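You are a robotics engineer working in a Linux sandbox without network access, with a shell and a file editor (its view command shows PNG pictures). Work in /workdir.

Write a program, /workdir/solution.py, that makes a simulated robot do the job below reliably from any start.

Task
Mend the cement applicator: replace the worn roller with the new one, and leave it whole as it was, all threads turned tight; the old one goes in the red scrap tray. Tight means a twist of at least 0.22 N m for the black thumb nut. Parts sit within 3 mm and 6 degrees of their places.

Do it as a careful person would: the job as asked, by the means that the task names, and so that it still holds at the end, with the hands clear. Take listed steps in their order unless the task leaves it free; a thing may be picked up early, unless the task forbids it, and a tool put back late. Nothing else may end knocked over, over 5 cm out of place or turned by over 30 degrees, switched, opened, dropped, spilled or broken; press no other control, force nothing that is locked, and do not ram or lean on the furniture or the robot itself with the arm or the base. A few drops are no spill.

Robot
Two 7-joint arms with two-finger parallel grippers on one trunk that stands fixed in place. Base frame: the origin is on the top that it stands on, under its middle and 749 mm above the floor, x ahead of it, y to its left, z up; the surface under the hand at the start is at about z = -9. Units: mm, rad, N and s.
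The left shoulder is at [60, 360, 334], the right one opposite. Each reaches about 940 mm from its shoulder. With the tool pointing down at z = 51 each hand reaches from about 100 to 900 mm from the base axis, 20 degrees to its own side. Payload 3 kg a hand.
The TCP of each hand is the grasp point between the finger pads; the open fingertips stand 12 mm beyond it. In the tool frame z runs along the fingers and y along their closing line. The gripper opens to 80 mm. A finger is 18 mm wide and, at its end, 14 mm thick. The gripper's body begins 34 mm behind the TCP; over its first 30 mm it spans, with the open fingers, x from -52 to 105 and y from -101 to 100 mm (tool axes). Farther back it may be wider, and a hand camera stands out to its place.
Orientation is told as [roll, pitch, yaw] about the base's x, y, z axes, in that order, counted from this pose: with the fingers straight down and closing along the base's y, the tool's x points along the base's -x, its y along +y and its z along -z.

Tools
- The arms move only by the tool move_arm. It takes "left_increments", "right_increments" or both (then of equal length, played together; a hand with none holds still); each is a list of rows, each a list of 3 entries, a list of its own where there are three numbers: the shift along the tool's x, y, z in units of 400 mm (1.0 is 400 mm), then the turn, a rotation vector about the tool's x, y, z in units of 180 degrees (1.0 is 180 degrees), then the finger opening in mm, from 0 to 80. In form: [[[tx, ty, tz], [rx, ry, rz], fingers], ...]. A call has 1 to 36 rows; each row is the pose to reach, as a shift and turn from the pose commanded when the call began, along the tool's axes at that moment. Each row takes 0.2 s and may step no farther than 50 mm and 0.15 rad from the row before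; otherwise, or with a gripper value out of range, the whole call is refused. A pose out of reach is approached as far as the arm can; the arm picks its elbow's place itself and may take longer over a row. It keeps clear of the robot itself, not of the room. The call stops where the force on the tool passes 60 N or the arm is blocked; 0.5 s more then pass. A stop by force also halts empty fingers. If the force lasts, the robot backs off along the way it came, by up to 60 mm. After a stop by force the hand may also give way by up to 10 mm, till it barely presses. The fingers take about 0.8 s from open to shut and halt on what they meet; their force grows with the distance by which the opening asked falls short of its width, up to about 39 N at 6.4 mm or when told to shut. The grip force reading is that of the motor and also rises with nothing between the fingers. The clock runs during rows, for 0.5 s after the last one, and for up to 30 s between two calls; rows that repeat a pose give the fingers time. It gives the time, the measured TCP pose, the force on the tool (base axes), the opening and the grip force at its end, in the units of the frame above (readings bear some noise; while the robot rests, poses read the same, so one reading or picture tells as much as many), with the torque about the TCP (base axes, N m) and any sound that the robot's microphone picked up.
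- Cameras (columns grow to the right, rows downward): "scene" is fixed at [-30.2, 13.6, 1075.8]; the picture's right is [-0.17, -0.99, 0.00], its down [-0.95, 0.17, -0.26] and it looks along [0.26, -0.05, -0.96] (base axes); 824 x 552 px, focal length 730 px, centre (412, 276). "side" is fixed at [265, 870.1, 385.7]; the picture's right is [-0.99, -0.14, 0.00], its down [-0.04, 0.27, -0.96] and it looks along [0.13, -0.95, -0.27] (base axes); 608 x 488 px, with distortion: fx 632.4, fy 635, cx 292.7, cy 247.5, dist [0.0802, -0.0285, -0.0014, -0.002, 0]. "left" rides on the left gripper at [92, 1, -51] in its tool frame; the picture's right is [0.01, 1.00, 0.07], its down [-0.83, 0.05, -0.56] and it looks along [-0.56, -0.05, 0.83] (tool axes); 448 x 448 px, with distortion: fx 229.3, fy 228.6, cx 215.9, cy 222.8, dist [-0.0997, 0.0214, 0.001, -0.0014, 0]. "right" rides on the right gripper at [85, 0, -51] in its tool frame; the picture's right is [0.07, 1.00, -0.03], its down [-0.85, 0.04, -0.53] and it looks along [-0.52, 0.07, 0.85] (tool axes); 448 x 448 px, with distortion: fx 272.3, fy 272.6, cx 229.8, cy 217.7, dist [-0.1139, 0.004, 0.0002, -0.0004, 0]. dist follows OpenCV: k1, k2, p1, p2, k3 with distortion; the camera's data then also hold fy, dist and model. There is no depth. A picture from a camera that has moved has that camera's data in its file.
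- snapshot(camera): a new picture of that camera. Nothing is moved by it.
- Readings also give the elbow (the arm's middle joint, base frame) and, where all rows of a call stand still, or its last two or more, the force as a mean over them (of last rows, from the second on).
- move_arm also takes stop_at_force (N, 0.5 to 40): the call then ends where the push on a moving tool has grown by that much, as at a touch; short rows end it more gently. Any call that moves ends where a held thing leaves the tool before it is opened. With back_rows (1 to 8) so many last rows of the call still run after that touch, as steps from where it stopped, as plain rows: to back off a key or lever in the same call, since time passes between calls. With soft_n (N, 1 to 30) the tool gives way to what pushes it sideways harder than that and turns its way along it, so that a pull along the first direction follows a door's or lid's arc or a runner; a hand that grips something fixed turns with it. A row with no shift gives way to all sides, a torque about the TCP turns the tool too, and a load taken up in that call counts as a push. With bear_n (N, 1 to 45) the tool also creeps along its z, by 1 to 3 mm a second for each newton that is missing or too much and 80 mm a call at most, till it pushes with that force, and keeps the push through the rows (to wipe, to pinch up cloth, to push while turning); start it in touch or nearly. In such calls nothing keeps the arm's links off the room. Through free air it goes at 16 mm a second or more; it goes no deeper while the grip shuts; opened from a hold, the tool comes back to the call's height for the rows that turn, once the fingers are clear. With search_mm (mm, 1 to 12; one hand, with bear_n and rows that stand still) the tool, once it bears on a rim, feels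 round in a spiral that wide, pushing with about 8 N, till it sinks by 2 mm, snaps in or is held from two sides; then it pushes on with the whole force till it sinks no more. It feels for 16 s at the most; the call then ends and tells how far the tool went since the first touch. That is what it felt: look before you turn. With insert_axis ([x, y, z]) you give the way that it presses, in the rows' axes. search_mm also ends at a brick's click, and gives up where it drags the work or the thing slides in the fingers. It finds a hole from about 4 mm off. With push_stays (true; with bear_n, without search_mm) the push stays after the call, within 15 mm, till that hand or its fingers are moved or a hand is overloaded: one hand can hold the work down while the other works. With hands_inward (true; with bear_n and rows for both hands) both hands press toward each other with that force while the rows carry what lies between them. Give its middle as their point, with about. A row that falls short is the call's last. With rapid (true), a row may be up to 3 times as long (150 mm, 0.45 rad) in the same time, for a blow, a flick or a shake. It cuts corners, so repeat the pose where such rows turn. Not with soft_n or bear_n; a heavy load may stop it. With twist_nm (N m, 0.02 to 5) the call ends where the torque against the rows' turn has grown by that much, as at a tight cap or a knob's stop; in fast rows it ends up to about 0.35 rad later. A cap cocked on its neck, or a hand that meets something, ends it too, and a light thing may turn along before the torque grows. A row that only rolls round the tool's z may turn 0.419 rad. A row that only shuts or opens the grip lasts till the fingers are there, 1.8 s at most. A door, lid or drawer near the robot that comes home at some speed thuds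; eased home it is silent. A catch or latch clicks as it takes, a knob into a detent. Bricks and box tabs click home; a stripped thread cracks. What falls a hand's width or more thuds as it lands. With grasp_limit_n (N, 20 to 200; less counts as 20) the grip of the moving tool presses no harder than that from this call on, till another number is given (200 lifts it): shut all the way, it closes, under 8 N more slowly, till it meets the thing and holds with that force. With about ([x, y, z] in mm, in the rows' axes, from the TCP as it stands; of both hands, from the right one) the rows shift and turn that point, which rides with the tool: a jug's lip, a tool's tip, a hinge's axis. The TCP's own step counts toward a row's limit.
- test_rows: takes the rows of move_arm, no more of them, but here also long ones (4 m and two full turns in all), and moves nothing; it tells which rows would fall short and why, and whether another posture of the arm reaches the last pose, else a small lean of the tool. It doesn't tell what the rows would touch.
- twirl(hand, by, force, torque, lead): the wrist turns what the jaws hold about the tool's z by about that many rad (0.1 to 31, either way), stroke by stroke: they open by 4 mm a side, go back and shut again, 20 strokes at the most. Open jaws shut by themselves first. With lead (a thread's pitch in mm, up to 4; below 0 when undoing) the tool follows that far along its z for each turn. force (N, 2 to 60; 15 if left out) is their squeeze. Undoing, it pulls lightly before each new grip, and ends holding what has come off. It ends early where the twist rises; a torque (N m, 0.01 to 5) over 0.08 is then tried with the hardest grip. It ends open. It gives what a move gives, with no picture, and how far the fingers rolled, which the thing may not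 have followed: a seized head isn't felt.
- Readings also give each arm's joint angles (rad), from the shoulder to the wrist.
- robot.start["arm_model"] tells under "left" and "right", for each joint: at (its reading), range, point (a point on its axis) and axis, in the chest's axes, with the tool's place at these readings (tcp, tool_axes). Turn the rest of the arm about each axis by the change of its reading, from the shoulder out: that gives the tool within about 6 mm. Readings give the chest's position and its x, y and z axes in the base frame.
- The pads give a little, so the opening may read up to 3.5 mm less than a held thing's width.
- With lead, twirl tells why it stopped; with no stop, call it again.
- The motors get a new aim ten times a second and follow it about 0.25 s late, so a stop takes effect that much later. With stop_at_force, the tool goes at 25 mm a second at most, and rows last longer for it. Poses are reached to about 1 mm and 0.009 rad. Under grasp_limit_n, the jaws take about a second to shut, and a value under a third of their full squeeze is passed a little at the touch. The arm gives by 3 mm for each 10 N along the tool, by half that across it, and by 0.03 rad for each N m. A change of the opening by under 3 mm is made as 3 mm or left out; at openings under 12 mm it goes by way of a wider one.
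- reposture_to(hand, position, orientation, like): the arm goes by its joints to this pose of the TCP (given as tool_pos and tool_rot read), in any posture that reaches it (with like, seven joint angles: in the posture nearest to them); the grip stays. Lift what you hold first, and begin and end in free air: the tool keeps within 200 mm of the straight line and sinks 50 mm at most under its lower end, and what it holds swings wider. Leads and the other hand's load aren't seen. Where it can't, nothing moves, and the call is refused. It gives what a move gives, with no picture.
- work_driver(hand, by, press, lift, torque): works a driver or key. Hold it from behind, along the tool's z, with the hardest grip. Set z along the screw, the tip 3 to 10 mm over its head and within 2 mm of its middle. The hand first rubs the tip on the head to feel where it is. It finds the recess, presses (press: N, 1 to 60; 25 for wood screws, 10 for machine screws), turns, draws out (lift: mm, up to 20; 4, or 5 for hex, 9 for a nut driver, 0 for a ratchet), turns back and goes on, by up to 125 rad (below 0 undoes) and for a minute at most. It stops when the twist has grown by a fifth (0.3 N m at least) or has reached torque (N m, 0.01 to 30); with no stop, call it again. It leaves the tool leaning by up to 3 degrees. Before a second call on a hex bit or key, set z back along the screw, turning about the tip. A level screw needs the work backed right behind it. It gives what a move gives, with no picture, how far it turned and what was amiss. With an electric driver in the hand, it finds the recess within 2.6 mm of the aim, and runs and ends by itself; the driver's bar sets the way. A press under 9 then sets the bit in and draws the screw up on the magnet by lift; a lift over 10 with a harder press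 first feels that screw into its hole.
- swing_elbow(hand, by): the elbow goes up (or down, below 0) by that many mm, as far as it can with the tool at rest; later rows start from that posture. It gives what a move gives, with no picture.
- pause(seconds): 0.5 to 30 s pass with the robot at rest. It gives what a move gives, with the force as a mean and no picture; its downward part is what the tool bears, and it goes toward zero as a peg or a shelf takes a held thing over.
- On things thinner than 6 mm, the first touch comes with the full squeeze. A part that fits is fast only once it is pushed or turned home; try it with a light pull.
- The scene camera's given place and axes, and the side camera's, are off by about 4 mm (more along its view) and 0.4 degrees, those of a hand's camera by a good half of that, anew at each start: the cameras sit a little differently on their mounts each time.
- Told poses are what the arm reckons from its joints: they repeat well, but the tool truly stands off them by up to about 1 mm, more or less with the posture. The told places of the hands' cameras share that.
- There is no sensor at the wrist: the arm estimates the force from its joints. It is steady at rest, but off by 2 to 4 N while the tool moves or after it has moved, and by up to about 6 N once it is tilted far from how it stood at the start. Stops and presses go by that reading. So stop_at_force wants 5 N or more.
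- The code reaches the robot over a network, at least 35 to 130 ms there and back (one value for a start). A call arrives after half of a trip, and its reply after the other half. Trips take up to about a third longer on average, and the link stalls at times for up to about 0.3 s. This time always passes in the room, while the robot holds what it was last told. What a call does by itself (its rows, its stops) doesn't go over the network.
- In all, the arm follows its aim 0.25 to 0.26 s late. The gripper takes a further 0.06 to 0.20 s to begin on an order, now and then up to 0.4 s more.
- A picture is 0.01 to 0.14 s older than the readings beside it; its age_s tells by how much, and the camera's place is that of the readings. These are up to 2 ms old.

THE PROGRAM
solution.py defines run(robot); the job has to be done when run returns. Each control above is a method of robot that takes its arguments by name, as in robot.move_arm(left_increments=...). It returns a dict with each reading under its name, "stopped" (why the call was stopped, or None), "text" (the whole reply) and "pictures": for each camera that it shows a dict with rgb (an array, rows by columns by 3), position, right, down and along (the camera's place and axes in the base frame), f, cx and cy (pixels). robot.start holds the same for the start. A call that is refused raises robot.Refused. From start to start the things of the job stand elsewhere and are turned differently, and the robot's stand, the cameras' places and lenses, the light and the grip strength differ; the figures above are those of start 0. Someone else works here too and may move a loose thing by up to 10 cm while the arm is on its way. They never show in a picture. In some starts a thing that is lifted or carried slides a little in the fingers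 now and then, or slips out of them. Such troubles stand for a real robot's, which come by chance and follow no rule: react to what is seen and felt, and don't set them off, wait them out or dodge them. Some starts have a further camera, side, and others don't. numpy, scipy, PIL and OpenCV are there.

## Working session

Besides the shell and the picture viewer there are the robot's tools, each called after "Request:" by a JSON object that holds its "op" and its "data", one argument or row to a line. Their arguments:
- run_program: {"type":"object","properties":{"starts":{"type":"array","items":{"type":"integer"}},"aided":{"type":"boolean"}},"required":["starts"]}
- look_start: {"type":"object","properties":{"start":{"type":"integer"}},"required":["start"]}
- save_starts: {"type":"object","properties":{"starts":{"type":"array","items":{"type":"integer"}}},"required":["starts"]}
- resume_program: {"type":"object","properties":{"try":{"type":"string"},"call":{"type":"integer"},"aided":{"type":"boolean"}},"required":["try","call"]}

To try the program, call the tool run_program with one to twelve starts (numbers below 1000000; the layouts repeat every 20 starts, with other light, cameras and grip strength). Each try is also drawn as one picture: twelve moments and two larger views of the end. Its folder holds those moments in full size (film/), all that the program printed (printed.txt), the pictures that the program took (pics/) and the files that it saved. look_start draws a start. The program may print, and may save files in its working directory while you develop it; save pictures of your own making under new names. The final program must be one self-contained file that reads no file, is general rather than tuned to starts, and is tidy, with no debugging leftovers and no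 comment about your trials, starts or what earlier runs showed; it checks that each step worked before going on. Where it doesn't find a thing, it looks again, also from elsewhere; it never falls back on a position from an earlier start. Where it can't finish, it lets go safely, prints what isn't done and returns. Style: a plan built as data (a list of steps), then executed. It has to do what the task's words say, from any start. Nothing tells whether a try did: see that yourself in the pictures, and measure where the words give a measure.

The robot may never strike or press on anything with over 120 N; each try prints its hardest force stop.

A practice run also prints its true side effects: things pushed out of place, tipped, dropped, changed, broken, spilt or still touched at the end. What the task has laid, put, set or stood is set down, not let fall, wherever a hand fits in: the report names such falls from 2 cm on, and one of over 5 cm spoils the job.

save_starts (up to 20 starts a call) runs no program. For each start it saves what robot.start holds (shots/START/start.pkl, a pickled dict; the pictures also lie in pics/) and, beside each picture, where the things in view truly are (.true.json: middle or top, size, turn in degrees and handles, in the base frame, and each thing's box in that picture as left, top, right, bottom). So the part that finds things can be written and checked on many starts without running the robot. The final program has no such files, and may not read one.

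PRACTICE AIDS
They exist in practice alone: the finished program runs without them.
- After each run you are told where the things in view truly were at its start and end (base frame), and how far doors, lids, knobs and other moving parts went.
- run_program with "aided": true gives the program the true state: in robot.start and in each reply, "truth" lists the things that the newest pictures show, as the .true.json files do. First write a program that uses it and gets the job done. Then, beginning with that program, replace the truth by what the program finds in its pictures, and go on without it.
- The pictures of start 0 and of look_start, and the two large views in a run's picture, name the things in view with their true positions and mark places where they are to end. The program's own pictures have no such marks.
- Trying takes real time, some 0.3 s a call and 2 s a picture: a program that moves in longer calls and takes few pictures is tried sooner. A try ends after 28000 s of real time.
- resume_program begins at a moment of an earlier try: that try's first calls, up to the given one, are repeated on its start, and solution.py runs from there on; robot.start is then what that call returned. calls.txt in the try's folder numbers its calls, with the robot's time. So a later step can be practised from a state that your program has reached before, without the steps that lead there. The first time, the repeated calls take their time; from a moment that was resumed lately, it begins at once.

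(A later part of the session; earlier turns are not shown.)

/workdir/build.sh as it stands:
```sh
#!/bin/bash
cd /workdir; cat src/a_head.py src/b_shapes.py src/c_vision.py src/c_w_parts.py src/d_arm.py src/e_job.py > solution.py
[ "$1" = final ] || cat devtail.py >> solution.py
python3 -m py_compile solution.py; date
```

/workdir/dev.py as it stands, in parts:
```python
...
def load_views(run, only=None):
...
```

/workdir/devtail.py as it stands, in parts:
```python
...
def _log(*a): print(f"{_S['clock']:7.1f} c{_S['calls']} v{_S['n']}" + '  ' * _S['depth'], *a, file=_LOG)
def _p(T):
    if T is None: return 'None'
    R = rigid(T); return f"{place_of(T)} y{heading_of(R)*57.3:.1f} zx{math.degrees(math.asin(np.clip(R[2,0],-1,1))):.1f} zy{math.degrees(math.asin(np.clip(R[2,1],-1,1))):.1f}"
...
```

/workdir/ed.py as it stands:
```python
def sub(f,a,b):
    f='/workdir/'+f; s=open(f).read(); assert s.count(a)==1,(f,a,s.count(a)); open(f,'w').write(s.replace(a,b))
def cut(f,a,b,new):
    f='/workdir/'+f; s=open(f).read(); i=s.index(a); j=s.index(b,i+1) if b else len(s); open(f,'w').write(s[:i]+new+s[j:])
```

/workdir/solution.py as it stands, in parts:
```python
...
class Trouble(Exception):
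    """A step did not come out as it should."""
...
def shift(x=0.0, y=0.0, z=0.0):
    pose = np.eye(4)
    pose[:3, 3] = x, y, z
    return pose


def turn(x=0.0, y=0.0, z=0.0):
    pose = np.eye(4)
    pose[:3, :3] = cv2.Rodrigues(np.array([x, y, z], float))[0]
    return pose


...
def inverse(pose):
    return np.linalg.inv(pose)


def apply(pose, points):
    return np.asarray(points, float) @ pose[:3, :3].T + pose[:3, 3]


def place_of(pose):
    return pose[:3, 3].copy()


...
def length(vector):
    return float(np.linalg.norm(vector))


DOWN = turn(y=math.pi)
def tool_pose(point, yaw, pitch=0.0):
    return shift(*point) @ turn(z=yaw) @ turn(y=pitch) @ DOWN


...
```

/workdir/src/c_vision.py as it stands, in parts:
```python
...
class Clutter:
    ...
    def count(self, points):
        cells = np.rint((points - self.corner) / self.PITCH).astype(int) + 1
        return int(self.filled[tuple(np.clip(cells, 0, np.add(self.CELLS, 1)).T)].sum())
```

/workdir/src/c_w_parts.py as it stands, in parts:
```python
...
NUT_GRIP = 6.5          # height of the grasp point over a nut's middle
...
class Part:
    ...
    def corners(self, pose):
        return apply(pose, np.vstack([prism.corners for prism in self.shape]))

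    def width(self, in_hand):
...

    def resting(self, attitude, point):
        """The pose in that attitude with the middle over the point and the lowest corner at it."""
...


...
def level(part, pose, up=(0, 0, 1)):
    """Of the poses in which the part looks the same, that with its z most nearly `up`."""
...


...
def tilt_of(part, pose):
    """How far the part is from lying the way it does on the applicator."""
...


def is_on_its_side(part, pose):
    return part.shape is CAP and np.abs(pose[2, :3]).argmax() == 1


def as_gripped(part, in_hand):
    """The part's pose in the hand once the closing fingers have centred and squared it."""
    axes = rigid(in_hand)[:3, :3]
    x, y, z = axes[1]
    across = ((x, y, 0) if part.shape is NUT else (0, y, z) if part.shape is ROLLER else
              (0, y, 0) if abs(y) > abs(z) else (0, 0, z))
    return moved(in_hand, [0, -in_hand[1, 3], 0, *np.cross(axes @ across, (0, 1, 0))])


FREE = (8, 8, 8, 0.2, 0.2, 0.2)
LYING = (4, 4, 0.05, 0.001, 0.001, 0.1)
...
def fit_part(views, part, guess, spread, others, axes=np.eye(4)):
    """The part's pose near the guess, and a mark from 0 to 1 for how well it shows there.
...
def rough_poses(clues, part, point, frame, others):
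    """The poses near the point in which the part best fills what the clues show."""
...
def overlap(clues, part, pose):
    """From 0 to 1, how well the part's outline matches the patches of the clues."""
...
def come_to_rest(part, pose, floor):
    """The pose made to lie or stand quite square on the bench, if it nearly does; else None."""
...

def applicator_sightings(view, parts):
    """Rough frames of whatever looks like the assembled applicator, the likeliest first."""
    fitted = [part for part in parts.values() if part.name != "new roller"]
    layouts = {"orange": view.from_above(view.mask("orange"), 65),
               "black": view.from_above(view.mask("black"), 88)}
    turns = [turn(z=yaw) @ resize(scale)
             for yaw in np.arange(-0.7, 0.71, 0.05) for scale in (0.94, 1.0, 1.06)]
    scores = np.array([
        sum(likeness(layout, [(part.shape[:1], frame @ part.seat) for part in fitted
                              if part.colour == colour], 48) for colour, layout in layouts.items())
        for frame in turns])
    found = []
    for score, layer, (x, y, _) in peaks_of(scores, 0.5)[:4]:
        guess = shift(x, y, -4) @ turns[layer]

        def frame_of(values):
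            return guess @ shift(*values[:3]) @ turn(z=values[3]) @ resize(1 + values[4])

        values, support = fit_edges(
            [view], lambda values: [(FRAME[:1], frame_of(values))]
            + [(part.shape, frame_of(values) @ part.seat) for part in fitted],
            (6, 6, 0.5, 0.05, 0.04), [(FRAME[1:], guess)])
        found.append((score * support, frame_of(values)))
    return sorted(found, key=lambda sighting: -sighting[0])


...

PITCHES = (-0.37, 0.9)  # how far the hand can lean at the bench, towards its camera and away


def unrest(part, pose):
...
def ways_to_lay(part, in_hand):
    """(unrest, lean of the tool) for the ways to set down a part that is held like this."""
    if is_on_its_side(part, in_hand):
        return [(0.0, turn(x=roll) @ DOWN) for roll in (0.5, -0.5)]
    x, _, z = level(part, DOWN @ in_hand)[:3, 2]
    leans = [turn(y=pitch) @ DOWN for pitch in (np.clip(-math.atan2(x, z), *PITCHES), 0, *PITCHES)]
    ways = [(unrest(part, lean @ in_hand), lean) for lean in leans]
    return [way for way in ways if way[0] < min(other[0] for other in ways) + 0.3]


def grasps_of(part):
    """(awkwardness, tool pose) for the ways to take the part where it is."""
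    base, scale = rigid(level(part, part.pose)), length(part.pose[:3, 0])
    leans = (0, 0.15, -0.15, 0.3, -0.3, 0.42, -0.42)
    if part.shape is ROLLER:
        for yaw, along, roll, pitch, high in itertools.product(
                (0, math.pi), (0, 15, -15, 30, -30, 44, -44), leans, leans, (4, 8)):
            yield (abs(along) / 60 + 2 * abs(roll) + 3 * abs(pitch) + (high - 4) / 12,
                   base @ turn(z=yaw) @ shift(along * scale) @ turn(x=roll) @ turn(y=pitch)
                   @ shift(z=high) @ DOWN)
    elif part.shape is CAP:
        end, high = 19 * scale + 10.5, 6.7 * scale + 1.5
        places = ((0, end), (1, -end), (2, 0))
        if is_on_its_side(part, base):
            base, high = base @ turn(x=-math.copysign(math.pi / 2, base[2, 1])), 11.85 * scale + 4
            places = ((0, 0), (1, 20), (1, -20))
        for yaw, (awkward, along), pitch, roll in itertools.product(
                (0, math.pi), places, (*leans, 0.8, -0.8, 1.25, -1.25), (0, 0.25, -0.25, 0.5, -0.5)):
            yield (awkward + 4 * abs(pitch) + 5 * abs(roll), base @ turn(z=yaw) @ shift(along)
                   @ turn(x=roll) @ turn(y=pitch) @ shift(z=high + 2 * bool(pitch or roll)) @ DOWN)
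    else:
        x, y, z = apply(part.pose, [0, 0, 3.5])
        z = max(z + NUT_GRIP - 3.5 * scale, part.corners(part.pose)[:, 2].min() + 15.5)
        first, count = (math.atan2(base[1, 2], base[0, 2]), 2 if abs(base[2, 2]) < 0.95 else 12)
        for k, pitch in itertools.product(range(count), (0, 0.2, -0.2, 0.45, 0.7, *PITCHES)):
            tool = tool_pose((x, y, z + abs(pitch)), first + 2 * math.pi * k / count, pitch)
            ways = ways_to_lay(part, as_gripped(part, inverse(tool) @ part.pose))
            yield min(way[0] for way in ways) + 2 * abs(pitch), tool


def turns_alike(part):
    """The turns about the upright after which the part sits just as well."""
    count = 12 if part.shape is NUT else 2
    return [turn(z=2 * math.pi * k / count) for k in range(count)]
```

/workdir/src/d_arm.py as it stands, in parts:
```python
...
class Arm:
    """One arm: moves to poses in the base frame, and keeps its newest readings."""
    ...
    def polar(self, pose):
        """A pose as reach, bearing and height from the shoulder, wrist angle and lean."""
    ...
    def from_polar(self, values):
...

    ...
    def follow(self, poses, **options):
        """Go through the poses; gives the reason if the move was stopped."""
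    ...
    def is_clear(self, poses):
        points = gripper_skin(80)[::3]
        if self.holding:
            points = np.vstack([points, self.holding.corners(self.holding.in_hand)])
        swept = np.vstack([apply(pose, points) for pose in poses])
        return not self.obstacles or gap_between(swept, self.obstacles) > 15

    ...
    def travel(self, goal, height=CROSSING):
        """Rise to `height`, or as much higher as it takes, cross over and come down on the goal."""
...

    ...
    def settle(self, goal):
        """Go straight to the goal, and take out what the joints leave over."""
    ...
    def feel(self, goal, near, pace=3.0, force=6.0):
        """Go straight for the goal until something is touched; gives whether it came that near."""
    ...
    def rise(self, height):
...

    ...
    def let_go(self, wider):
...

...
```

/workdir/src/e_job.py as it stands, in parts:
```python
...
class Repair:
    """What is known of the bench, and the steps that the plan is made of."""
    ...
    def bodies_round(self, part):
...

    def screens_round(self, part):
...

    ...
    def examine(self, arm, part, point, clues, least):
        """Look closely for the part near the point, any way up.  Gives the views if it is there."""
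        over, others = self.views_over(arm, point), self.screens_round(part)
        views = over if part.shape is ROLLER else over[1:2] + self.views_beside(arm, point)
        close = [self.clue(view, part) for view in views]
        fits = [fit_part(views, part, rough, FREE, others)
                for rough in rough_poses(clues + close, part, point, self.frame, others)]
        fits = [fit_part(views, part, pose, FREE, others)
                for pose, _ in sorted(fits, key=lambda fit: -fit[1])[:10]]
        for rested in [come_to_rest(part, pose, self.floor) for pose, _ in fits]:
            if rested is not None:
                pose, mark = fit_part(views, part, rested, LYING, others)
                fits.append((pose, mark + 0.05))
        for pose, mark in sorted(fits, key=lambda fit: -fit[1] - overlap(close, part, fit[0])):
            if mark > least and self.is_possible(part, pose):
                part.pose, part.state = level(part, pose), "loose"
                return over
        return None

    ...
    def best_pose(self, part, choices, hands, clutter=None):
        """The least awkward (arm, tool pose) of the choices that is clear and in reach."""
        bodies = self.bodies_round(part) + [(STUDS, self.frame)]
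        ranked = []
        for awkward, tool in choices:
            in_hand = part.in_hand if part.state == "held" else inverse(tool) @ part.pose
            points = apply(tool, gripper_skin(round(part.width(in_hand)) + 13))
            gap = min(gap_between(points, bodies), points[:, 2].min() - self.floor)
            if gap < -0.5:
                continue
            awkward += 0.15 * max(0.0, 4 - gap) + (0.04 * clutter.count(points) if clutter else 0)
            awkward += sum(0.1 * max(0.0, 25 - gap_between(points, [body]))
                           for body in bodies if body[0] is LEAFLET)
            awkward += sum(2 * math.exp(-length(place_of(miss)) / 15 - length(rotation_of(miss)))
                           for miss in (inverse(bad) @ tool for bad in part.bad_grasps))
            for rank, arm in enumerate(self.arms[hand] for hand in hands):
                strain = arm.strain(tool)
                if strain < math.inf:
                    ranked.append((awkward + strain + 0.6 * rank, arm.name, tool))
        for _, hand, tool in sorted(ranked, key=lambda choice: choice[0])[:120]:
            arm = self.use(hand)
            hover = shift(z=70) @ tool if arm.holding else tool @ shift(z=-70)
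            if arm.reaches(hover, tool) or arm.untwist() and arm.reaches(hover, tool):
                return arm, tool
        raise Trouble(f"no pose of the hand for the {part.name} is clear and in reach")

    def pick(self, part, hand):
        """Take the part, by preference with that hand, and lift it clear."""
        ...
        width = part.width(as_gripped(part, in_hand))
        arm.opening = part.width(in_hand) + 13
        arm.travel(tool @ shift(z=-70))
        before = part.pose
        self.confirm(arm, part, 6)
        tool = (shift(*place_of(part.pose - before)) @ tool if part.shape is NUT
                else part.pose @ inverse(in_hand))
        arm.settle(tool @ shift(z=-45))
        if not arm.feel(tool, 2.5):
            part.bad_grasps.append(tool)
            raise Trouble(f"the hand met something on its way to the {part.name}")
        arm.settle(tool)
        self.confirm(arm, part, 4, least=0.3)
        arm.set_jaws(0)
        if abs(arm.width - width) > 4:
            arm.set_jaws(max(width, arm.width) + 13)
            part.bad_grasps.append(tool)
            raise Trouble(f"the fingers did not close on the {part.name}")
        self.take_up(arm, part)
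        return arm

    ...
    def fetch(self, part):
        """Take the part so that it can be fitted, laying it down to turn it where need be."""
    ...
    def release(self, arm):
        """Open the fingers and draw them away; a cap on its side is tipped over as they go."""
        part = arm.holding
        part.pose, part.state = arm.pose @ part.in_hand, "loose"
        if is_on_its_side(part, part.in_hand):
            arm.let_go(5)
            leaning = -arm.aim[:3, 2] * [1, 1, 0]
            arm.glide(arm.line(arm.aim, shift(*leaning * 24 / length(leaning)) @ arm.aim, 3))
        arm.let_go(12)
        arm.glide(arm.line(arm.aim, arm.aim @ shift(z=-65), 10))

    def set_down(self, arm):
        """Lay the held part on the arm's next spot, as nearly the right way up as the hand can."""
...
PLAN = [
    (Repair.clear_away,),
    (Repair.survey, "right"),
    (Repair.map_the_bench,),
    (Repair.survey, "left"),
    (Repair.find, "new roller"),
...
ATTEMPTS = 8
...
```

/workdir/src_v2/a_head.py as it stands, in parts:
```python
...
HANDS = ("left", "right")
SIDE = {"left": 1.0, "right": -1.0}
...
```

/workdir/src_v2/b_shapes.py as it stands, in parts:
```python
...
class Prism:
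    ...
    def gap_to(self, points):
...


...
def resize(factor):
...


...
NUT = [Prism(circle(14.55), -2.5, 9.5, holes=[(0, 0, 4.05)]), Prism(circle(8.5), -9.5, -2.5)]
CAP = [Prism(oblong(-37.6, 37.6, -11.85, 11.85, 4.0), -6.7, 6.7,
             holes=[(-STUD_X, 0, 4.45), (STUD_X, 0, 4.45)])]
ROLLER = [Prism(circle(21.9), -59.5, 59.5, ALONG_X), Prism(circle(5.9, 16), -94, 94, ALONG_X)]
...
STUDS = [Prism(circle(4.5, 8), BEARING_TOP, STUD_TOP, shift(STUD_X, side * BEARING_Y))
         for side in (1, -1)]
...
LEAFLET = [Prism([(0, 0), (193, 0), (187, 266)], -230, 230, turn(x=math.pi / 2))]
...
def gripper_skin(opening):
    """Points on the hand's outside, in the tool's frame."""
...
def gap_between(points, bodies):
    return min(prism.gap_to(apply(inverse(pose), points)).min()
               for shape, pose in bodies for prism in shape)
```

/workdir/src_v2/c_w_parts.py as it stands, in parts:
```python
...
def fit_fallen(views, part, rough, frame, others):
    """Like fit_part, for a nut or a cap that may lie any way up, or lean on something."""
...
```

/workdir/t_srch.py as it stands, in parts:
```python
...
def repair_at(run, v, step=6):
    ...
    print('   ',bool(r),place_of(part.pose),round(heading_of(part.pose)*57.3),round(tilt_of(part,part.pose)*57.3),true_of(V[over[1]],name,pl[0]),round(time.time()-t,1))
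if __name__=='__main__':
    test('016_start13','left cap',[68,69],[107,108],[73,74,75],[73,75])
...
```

View /workdir/v/m.png

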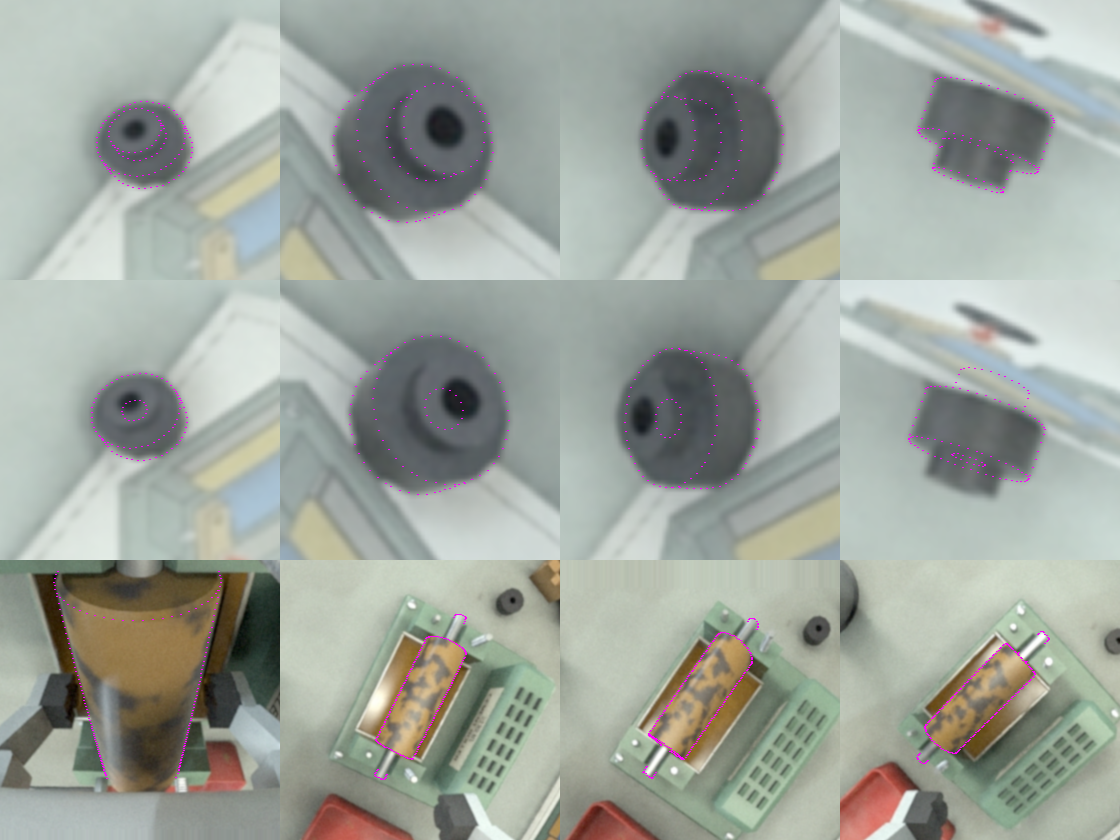

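```bash
cd /workdir && cat > e1.py <<'E'
from ed import sub,cut
V='src/c_vision.py'; P='src/c_w_parts.py'; A='src/d_arm.py'; J='src/e_job.py'; D='devtail.py'
cut(J,'        fits = [fit_part(views, part, rough, FREE, others)','            if mark > least','''        guesses = rough_poses(clues + close, part, point, self.frame, others)
        guesses += [pose for pose in (part.pose, self.frame @ part.seat)
                    if pose is not None and length(place_of(pose) - point) < 40]
        for pose, mark in fit_fallen(close, part, guesses, self.floor, others):
''')
sub(P,'''def applicator_sightings''','''def fit_fallen(clues, part, guesses, floor, others):
    """(pose, mark) of a part that may lie any way up or lean on something, the likeliest first."""
    def best_of(guesses, spread=FREE, bonus=0.0):
        for guess in guesses:
            pose, mark = fit_part([view for view, _ in clues], part, guess, spread, others)
            fits.append((mark + overlap(clues, part, pose) + bonus, pose, mark))
        fits.sort(key=lambda fit: -fit[0])
        return [pose for _, pose, _ in fits[:4]]

    fits = []
    best = best_of(guesses)
    for jump in (9, 5):
        guesses = [shift(*way) @ pose for pose in best[::3] for way in jump * np.r_[np.eye(3), -np.eye(3)]]
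        if part.shape is NUT:
            guesses += [pose @ shift(z=7) @ turn(x=math.pi) for pose in best]
        best = best_of(guesses + best)
    rested = [come_to_rest(part, pose, floor) for pose in best]
    best_of([pose for pose in rested if pose is not None], LYING, 0.07)
    return [(pose, mark) for _, pose, mark in fits]


def applicator_sightings''')
cut(P,'    elif part.shape is CAP:\n        end, high','def turns_alike','''        return
    for awkward, tool in (cap_grasps if part.shape is CAP else nut_grasps)(part, base, scale):
        if tool[2, 2] < -0.55:
            ways = ways_to_lay(part, as_gripped(part, inverse(tool) @ part.pose))
            yield awkward + min(way[0] for way in ways) + 2 * math.acos(min(-tool[2, 2], 1)), tool


''')
sub(P,'''def grasps_of(part):''','''def cap_grasps(part, base, scale):
    """Across its width, best at an end; or across its thickness, to lay it down anew."""
    end = 19 * scale + 10.5
    across_width = [(base @ turn(x=side), 6.7 * scale + 1.5, place)
                    for side in (0, math.pi) for place in ((0, end), (1, -end), (2, 0))]
    across_thickness = [(base @ turn(x=side * math.pi / 2), 11.85 * scale + 4, place)
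                        for side in (1, -1) for place in ((4, 0), (5, 25), (5, -25))]
    for (face, high, (awkward, along)), yaw, pitch, roll in itertools.product(
            across_width + across_thickness, (0, math.pi), (*LEANS, 0.8, -0.8, 1.2, -1.2),
            (0, 0.25, -0.25, 0.5, -0.5)):
        yield (awkward + 2 * abs(pitch) + 3 * abs(roll), face @ turn(z=yaw) @ shift(along)
               @ turn(x=roll) @ turn(y=pitch) @ shift(z=high + 2 * bool(pitch or roll)) @ DOWN)


def nut_grasps(part, base, scale):
    """Across its head, best over the middle."""
    x, y, z = apply(part.pose, [0, 0, 3.5])
    z = max(z + NUT_GRIP - 3.5 * scale, part.corners(part.pose)[:, 2].min() + 15.5)
    slant = math.atan2(base[1, 2], base[0, 2])
    for k, pitch, (aside, higher) in itertools.product(
            range(12), (0, 0.2, -0.2, 0.45, 0.7, *PITCHES), ((0, 0), (0, 5), (6, 3), (-6, 3))):
        tool = tool_pose((x, y, z + abs(pitch)), slant + k * math.pi / 6, pitch)
        askew = abs(tool[:3, 1] @ base[:3, 2])
        if askew < 0.55:
            yield 8 * askew + 0.3 * (abs(aside) + higher), tool @ shift(aside, 0, -higher)


def grasps_of(part):''')
sub(P,'''    leans = (0, 0.15, -0.15, 0.3, -0.3, 0.42, -0.42)
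''','')
sub(P,'leans, leans, (4, 8))','LEANS, LEANS, (4, 8))')
sub(P,'''towards its camera and away
''','''towards its camera and away
LEANS = (0, 0.15, -0.15, 0.3, -0.3, 0.42, -0.42)
''')
cut(P,'def is_on_its_side','def as_gripped','''def is_held_flatwise(part, in_hand):
    """Whether the part is a cap that the fingers hold by its top and bottom."""
    return part.shape is CAP and abs(in_hand[1, 2]) > abs(in_hand[1, 1])


''')
cut(P,'    if is_on_its_side(part, in_hand):\n        return [(0.0','    x, _, z = level(part, DOWN','''    if is_held_flatwise(part, in_hand):
        return [(awkward, turn(x=roll) @ lean) for roll in (0.5, -0.5)
                for awkward, lean in ways_to_lay(part, in_hand @ turn(x=math.pi / 2))]
''')
sub(J,'''        if is_on_its_side(part, part.in_hand):
            arm.let_go(5)
            leaning = -arm.aim[:3, 2] * [1, 1, 0]
''','''        if is_held_flatwise(part, part.in_hand):
            arm.let_go(5)
            leaning = -arm.aim[2, 1] * arm.aim[:3, 1] * [1, 1, 0]
''')
cut(J,'        bodies = self.bodies_round(part) + [(STUDS','            awkward += sum(2 * math.exp','''        firm = self.screens_round(part) + [(STUDS, self.frame)]
        leaflet = [body for body in self.bodies_round(part) if body[0] is LEAFLET]
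        ranked = []
        for awkward, tool in choices:
            in_hand = part.in_hand if part.state == "held" else inverse(tool) @ part.pose
            points = apply(tool, gripper_skin(round(part.width(in_hand)) + 13))
            gap = min(gap_between(points, firm), points[:, 2].min() - self.floor)
            to_leaflet = gap_between(points, leaflet)
            if gap < -3 or to_leaflet < -8:
                continue
            awkward += (0.15 * max(0.0, 4 - gap) + 5 * max(0.0, -gap) + 0.1 * max(0.0, 25 - to_leaflet)
                        + max(0.0, -to_leaflet) + (0.04 * clutter.count(points) if clutter else 0))
''')
sub('src/b_shapes.py','''    return min(prism.gap_to(apply(inverse(pose), points)).min()
               for shape, pose in bodies for prism in shape)''','''    return min((prism.gap_to(apply(inverse(pose), points)).min()
                for shape, pose in bodies for prism in shape), default=math.inf)''')
sub(A,'return not self.obstacles or gap_between','return gap_between')
sub(J,'''        if not arm.feel(tool, 2.5):
            part.bad_grasps.append(tool)
            raise Trouble(f"the hand met something on its way to the {part.name}")
        arm.settle(tool)
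''','''        if arm.feel(tool, 2.0):
            arm.settle(tool)
        elif length(place_of(arm.pose - tool)) > 5:
            part.bad_grasps.append(tool)
            raise Trouble(f"the hand met something on its way to the {part.name}")
''')
E
python3 e1.py && python3 t_srch.py 2>&1 | head -8; cat > droptail.py <<'E'

_RNG = None
def _drop(self, name):
    part = self.parts[name]
    if getattr(part, 'dead', 0) >= 4: return
    part.dead = getattr(part, 'dead', 0) + 1
    arm = self.fetch(part) if name != 'worn roller' else self.pick(part, 'right')
    _log('RECOVERED', name, 'attempts', part.dead); part.dead = 0; part.bad_grasps = []
    seat = arm.frame @ part.seat
    while True:
        w = _RNG.uniform(0.05, 0.9); p = w * arm.spots[0] + (1 - w) * place_of(seat) + np.r_[_RNG.normal(0, 25, 2), 0]; p[2] = _RNG.uniform(110, 140) + 15 * (part.shape is ROLLER)
        tilt = _RNG.random() < 0.8
        lean = [_RNG.uniform(-0.3, 0.3) * tilt, _RNG.uniform(-0.3, 0.9 if part.shape is not ROLLER else 0.3) * tilt, 0]
        v = arm.polar(tool_pose(p, 0)); goal = arm.from_polar([*v[:3], _RNG.uniform(-1.5, 0.5), *lean])
        if arm.is_clear([goal]): break
    arm.travel(goal); arm.holding = None; arm.opening = arm.width + 10
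    arm.follow([arm.aim @ turn(x=0.03 * k) for k in (1, 2, 3)]); part.state = 'lost'
    _log('DROPPED', name, _p(goal)); arm.rise(30)
def _finish(self, name):
    part = self.parts[name]
    if getattr(part, 'dead', 0) >= 4: _log('DEAD', name); return
    part.dead = getattr(part, 'dead', 0) + 1
    arm = self.fetch(part); _log('RECOVERED', name, 'attempts', part.dead); self.set_down(arm)
_run2 = run
def run(robot):
    global _RNG, ATTEMPTS
    seed = int(abs(sum(robot.start['pictures']['scene']['position'])) * 1000); _RNG = np.random.default_rng(seed)
    mode = MODES[seed % len(MODES)]; print('mode', mode)
    if mode == 'roller':
        PLAN[9:] = [(_drop, 'worn roller')] * 3 + [(Repair.scrap, 'worn roller')] + [(_drop, 'new roller')] * 3 + [(_finish, 'new roller')]
    else:
        n, c = mode + ' nut', mode + ' cap'
        PLAN[5:] = [(Repair.take_off, n), (Repair.take_off, c)] + [(_drop, c)] * 3 + [(_finish, c)] + [(_drop, n)] * 3 + [(_finish, n)]
    _run2(robot)
MODES = ['left', 'right', 'left', 'right', 'roller', 'left', 'right']
E
./build.sh; cat droptail.py >> solution.py; python3 -m pyflakes solution.py 2>/dev/null | head
```

```text
016_start13 left cap [[418.0, 168.0, 51.0], [322.0, 66.0, 69.0]] 0.3
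    True [421.29 167.63  28.55] 108 90 ([422.0, 168.0, 29.0], -138.0, 90) 5.2
016_start1 left nut [[484.0, 228.0, 13.0], [316.0, 84.0, 19.0], [268.0, 66.0, 31.0], [322.0, 24.0, 37.0]] 0.2
    True [481.38 224.98   8.31] -125 127 ([481.0, 225.0, 8.0], 125.0, 127) 8.7
016_start9 worn roller [[256.0, 42.0, 50.0]] 0.3
    True [259.57  41.13  55.49] 84 0 ([260.0, 41.0, 56.0], -96.0, 34) 6.3
016_start1 new roller [[226.0, 270.0, 31.0], [124.0, -156.0, 19.0], [580.0, -12.0, 43.0], [556.0, 120.0, 73.0]] 0.1
    True [220.87 269.55  13.12] 64 0 ([220.0, 269.0, 14.0], -116.0, 0) 5.1
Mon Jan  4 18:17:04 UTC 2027
```

```bash
cd /workdir && cat > t_gr.py <<'E'
from t_srch import *
def grasp(R,part):
    R.arms={}
    for h in HANDS:
        a=Arm.__new__(Arm); a.name,a.side,a.holding=h,SIDE[h],None; a.shoulder=np.array([60,360*SIDE[h]]); a.reaches=lambda *x:True; R.arms[h]=a
    R.use=lambda h:R.arms[h]; t=time.time()
    try: arm,tool=R.best_pose(part,grasps_of(part),HANDS)
    except Trouble as e: print(e); return
    ih=as_gripped(part,level(part,inverse(tool)@part.pose,up=(0,0,-1)))
    print(part.name,arm.name,place_of(tool),'z',tool[:3,2],'inhand',place_of(ih),'w',round(part.width(ih)),'lay',[(round(u,1),round(tilt_of(part,l@ih),2)) for u,l in ways_to_lay(part,ih)],round(time.time()-t,1))
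if __name__=='__main__':
    v=load_views('016_start13',[73])[73]; R=repair_at('016_start13',v); p=R.parts['left cap']; p.state='loose'; S=resize(R.scale)
    for att in (np.eye(4),turn(x=1.57),turn(y=1.57),turn(y=0.5),turn(y=0.5)@turn(x=1.57),turn(x=0.7)):
        p.pose=level(p,p.resting(att@S,(422,168,R.floor))); grasp(R,p)
    p.pose=R.frame@p.seat; p.state='seated'; grasp(R,p)
    v=load_views('016_start1',[40])[40]; R=repair_at('016_start1',v); p=R.parts['left nut']; p.state='loose'; S=resize(R.scale)
    p.pose=shift(481.4,225,8.3)@turn(z=0.3)@turn(y=2.22)@S; grasp(R,p)
    for a in (0,0.9,1.57,3.14): p.pose=p.resting(turn(y=a)@S,(400,215,R.floor)); grasp(R,p)
E
python3 t_gr.py
```

```text
left cap left [453.21 168.     8.99] z [-0.3   0.   -0.96] inhand [27.05  0.   18.15] w 22 lay [(0.0, 0.0)] 0.3
left cap left [422.   168.01  19.52] z [ 0. -0. -1.] inhand [ 0.    0.   15.11] w 13 lay [(0.0, 1.07), (0.0, 1.07), (0.0, 1.07), (0.0, 1.07)] 0.4
left cap left [415.16 168.    63.88] z [ 0.7   0.   -0.72] inhand [19.73  0.   30.1 ] w 22 lay [(0.0, 0.0)] 0.4
left cap left [450.21 168.    11.36] z [-0.34  0.   -0.94] inhand [28.    0.    5.55] w 22 lay [(0.0, 0.0)] 0.4
left cap left [429.25 168.01  31.93] z [-0.48 -0.   -0.88] inhand [ 0.    0.   15.11] w 13 lay [(0.0, 1.07), (0.0, 1.07), (0.0, 1.07), (0.0, 1.07)] 0.5
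left cap left [453.21 166.14  14.44] z [-0.3   0.19 -0.94] inhand [27.05  0.   18.15] w 23 lay [(0.5, 0.08)] 0.5
left cap left [341.3   80.42  68.1 ] z [ 0.  0. -1.] inhand [28.32  0.    7.78] w 22 lay [(0.0, 0.0), (0.0, 0.0)] 0.4
left nut left [484.14 225.85   9.01] z [ 0.  0. -1.] inhand [2.87 0.   0.71] w 30 lay [(5.6, 1.85), (5.6, 1.85)] 0.2
left nut left [400.   215.     6.94] z [-0. -0. -1.] inhand [0.  0.  6.5] w 30 lay [(0.0, 0.0), (0.0, 0.0)] 0.4
left nut left [402.83 215.     9.53] z [-0.38 -0.22 -0.9 ] inhand [-0.23  0.    6.09] w 30 lay [(0.3, 0.04), (0.3, 0.04)] 0.2
left nut left [403.61 215.     8.67] z [-0.17 -0.1  -0.98] inhand [2.45 0.   3.66] w 31 lay [(5.3, 1.0), (5.1, 1.37), (5.3, 1.0)] 0.2
left nut left [400.01 215.     6.52] z [ 0.18 -0.31 -0.93] inhand [2.19 0.   5.65] w 30 lay [(5.6, 1.87), (5.6, 1.87)] 0.4
```

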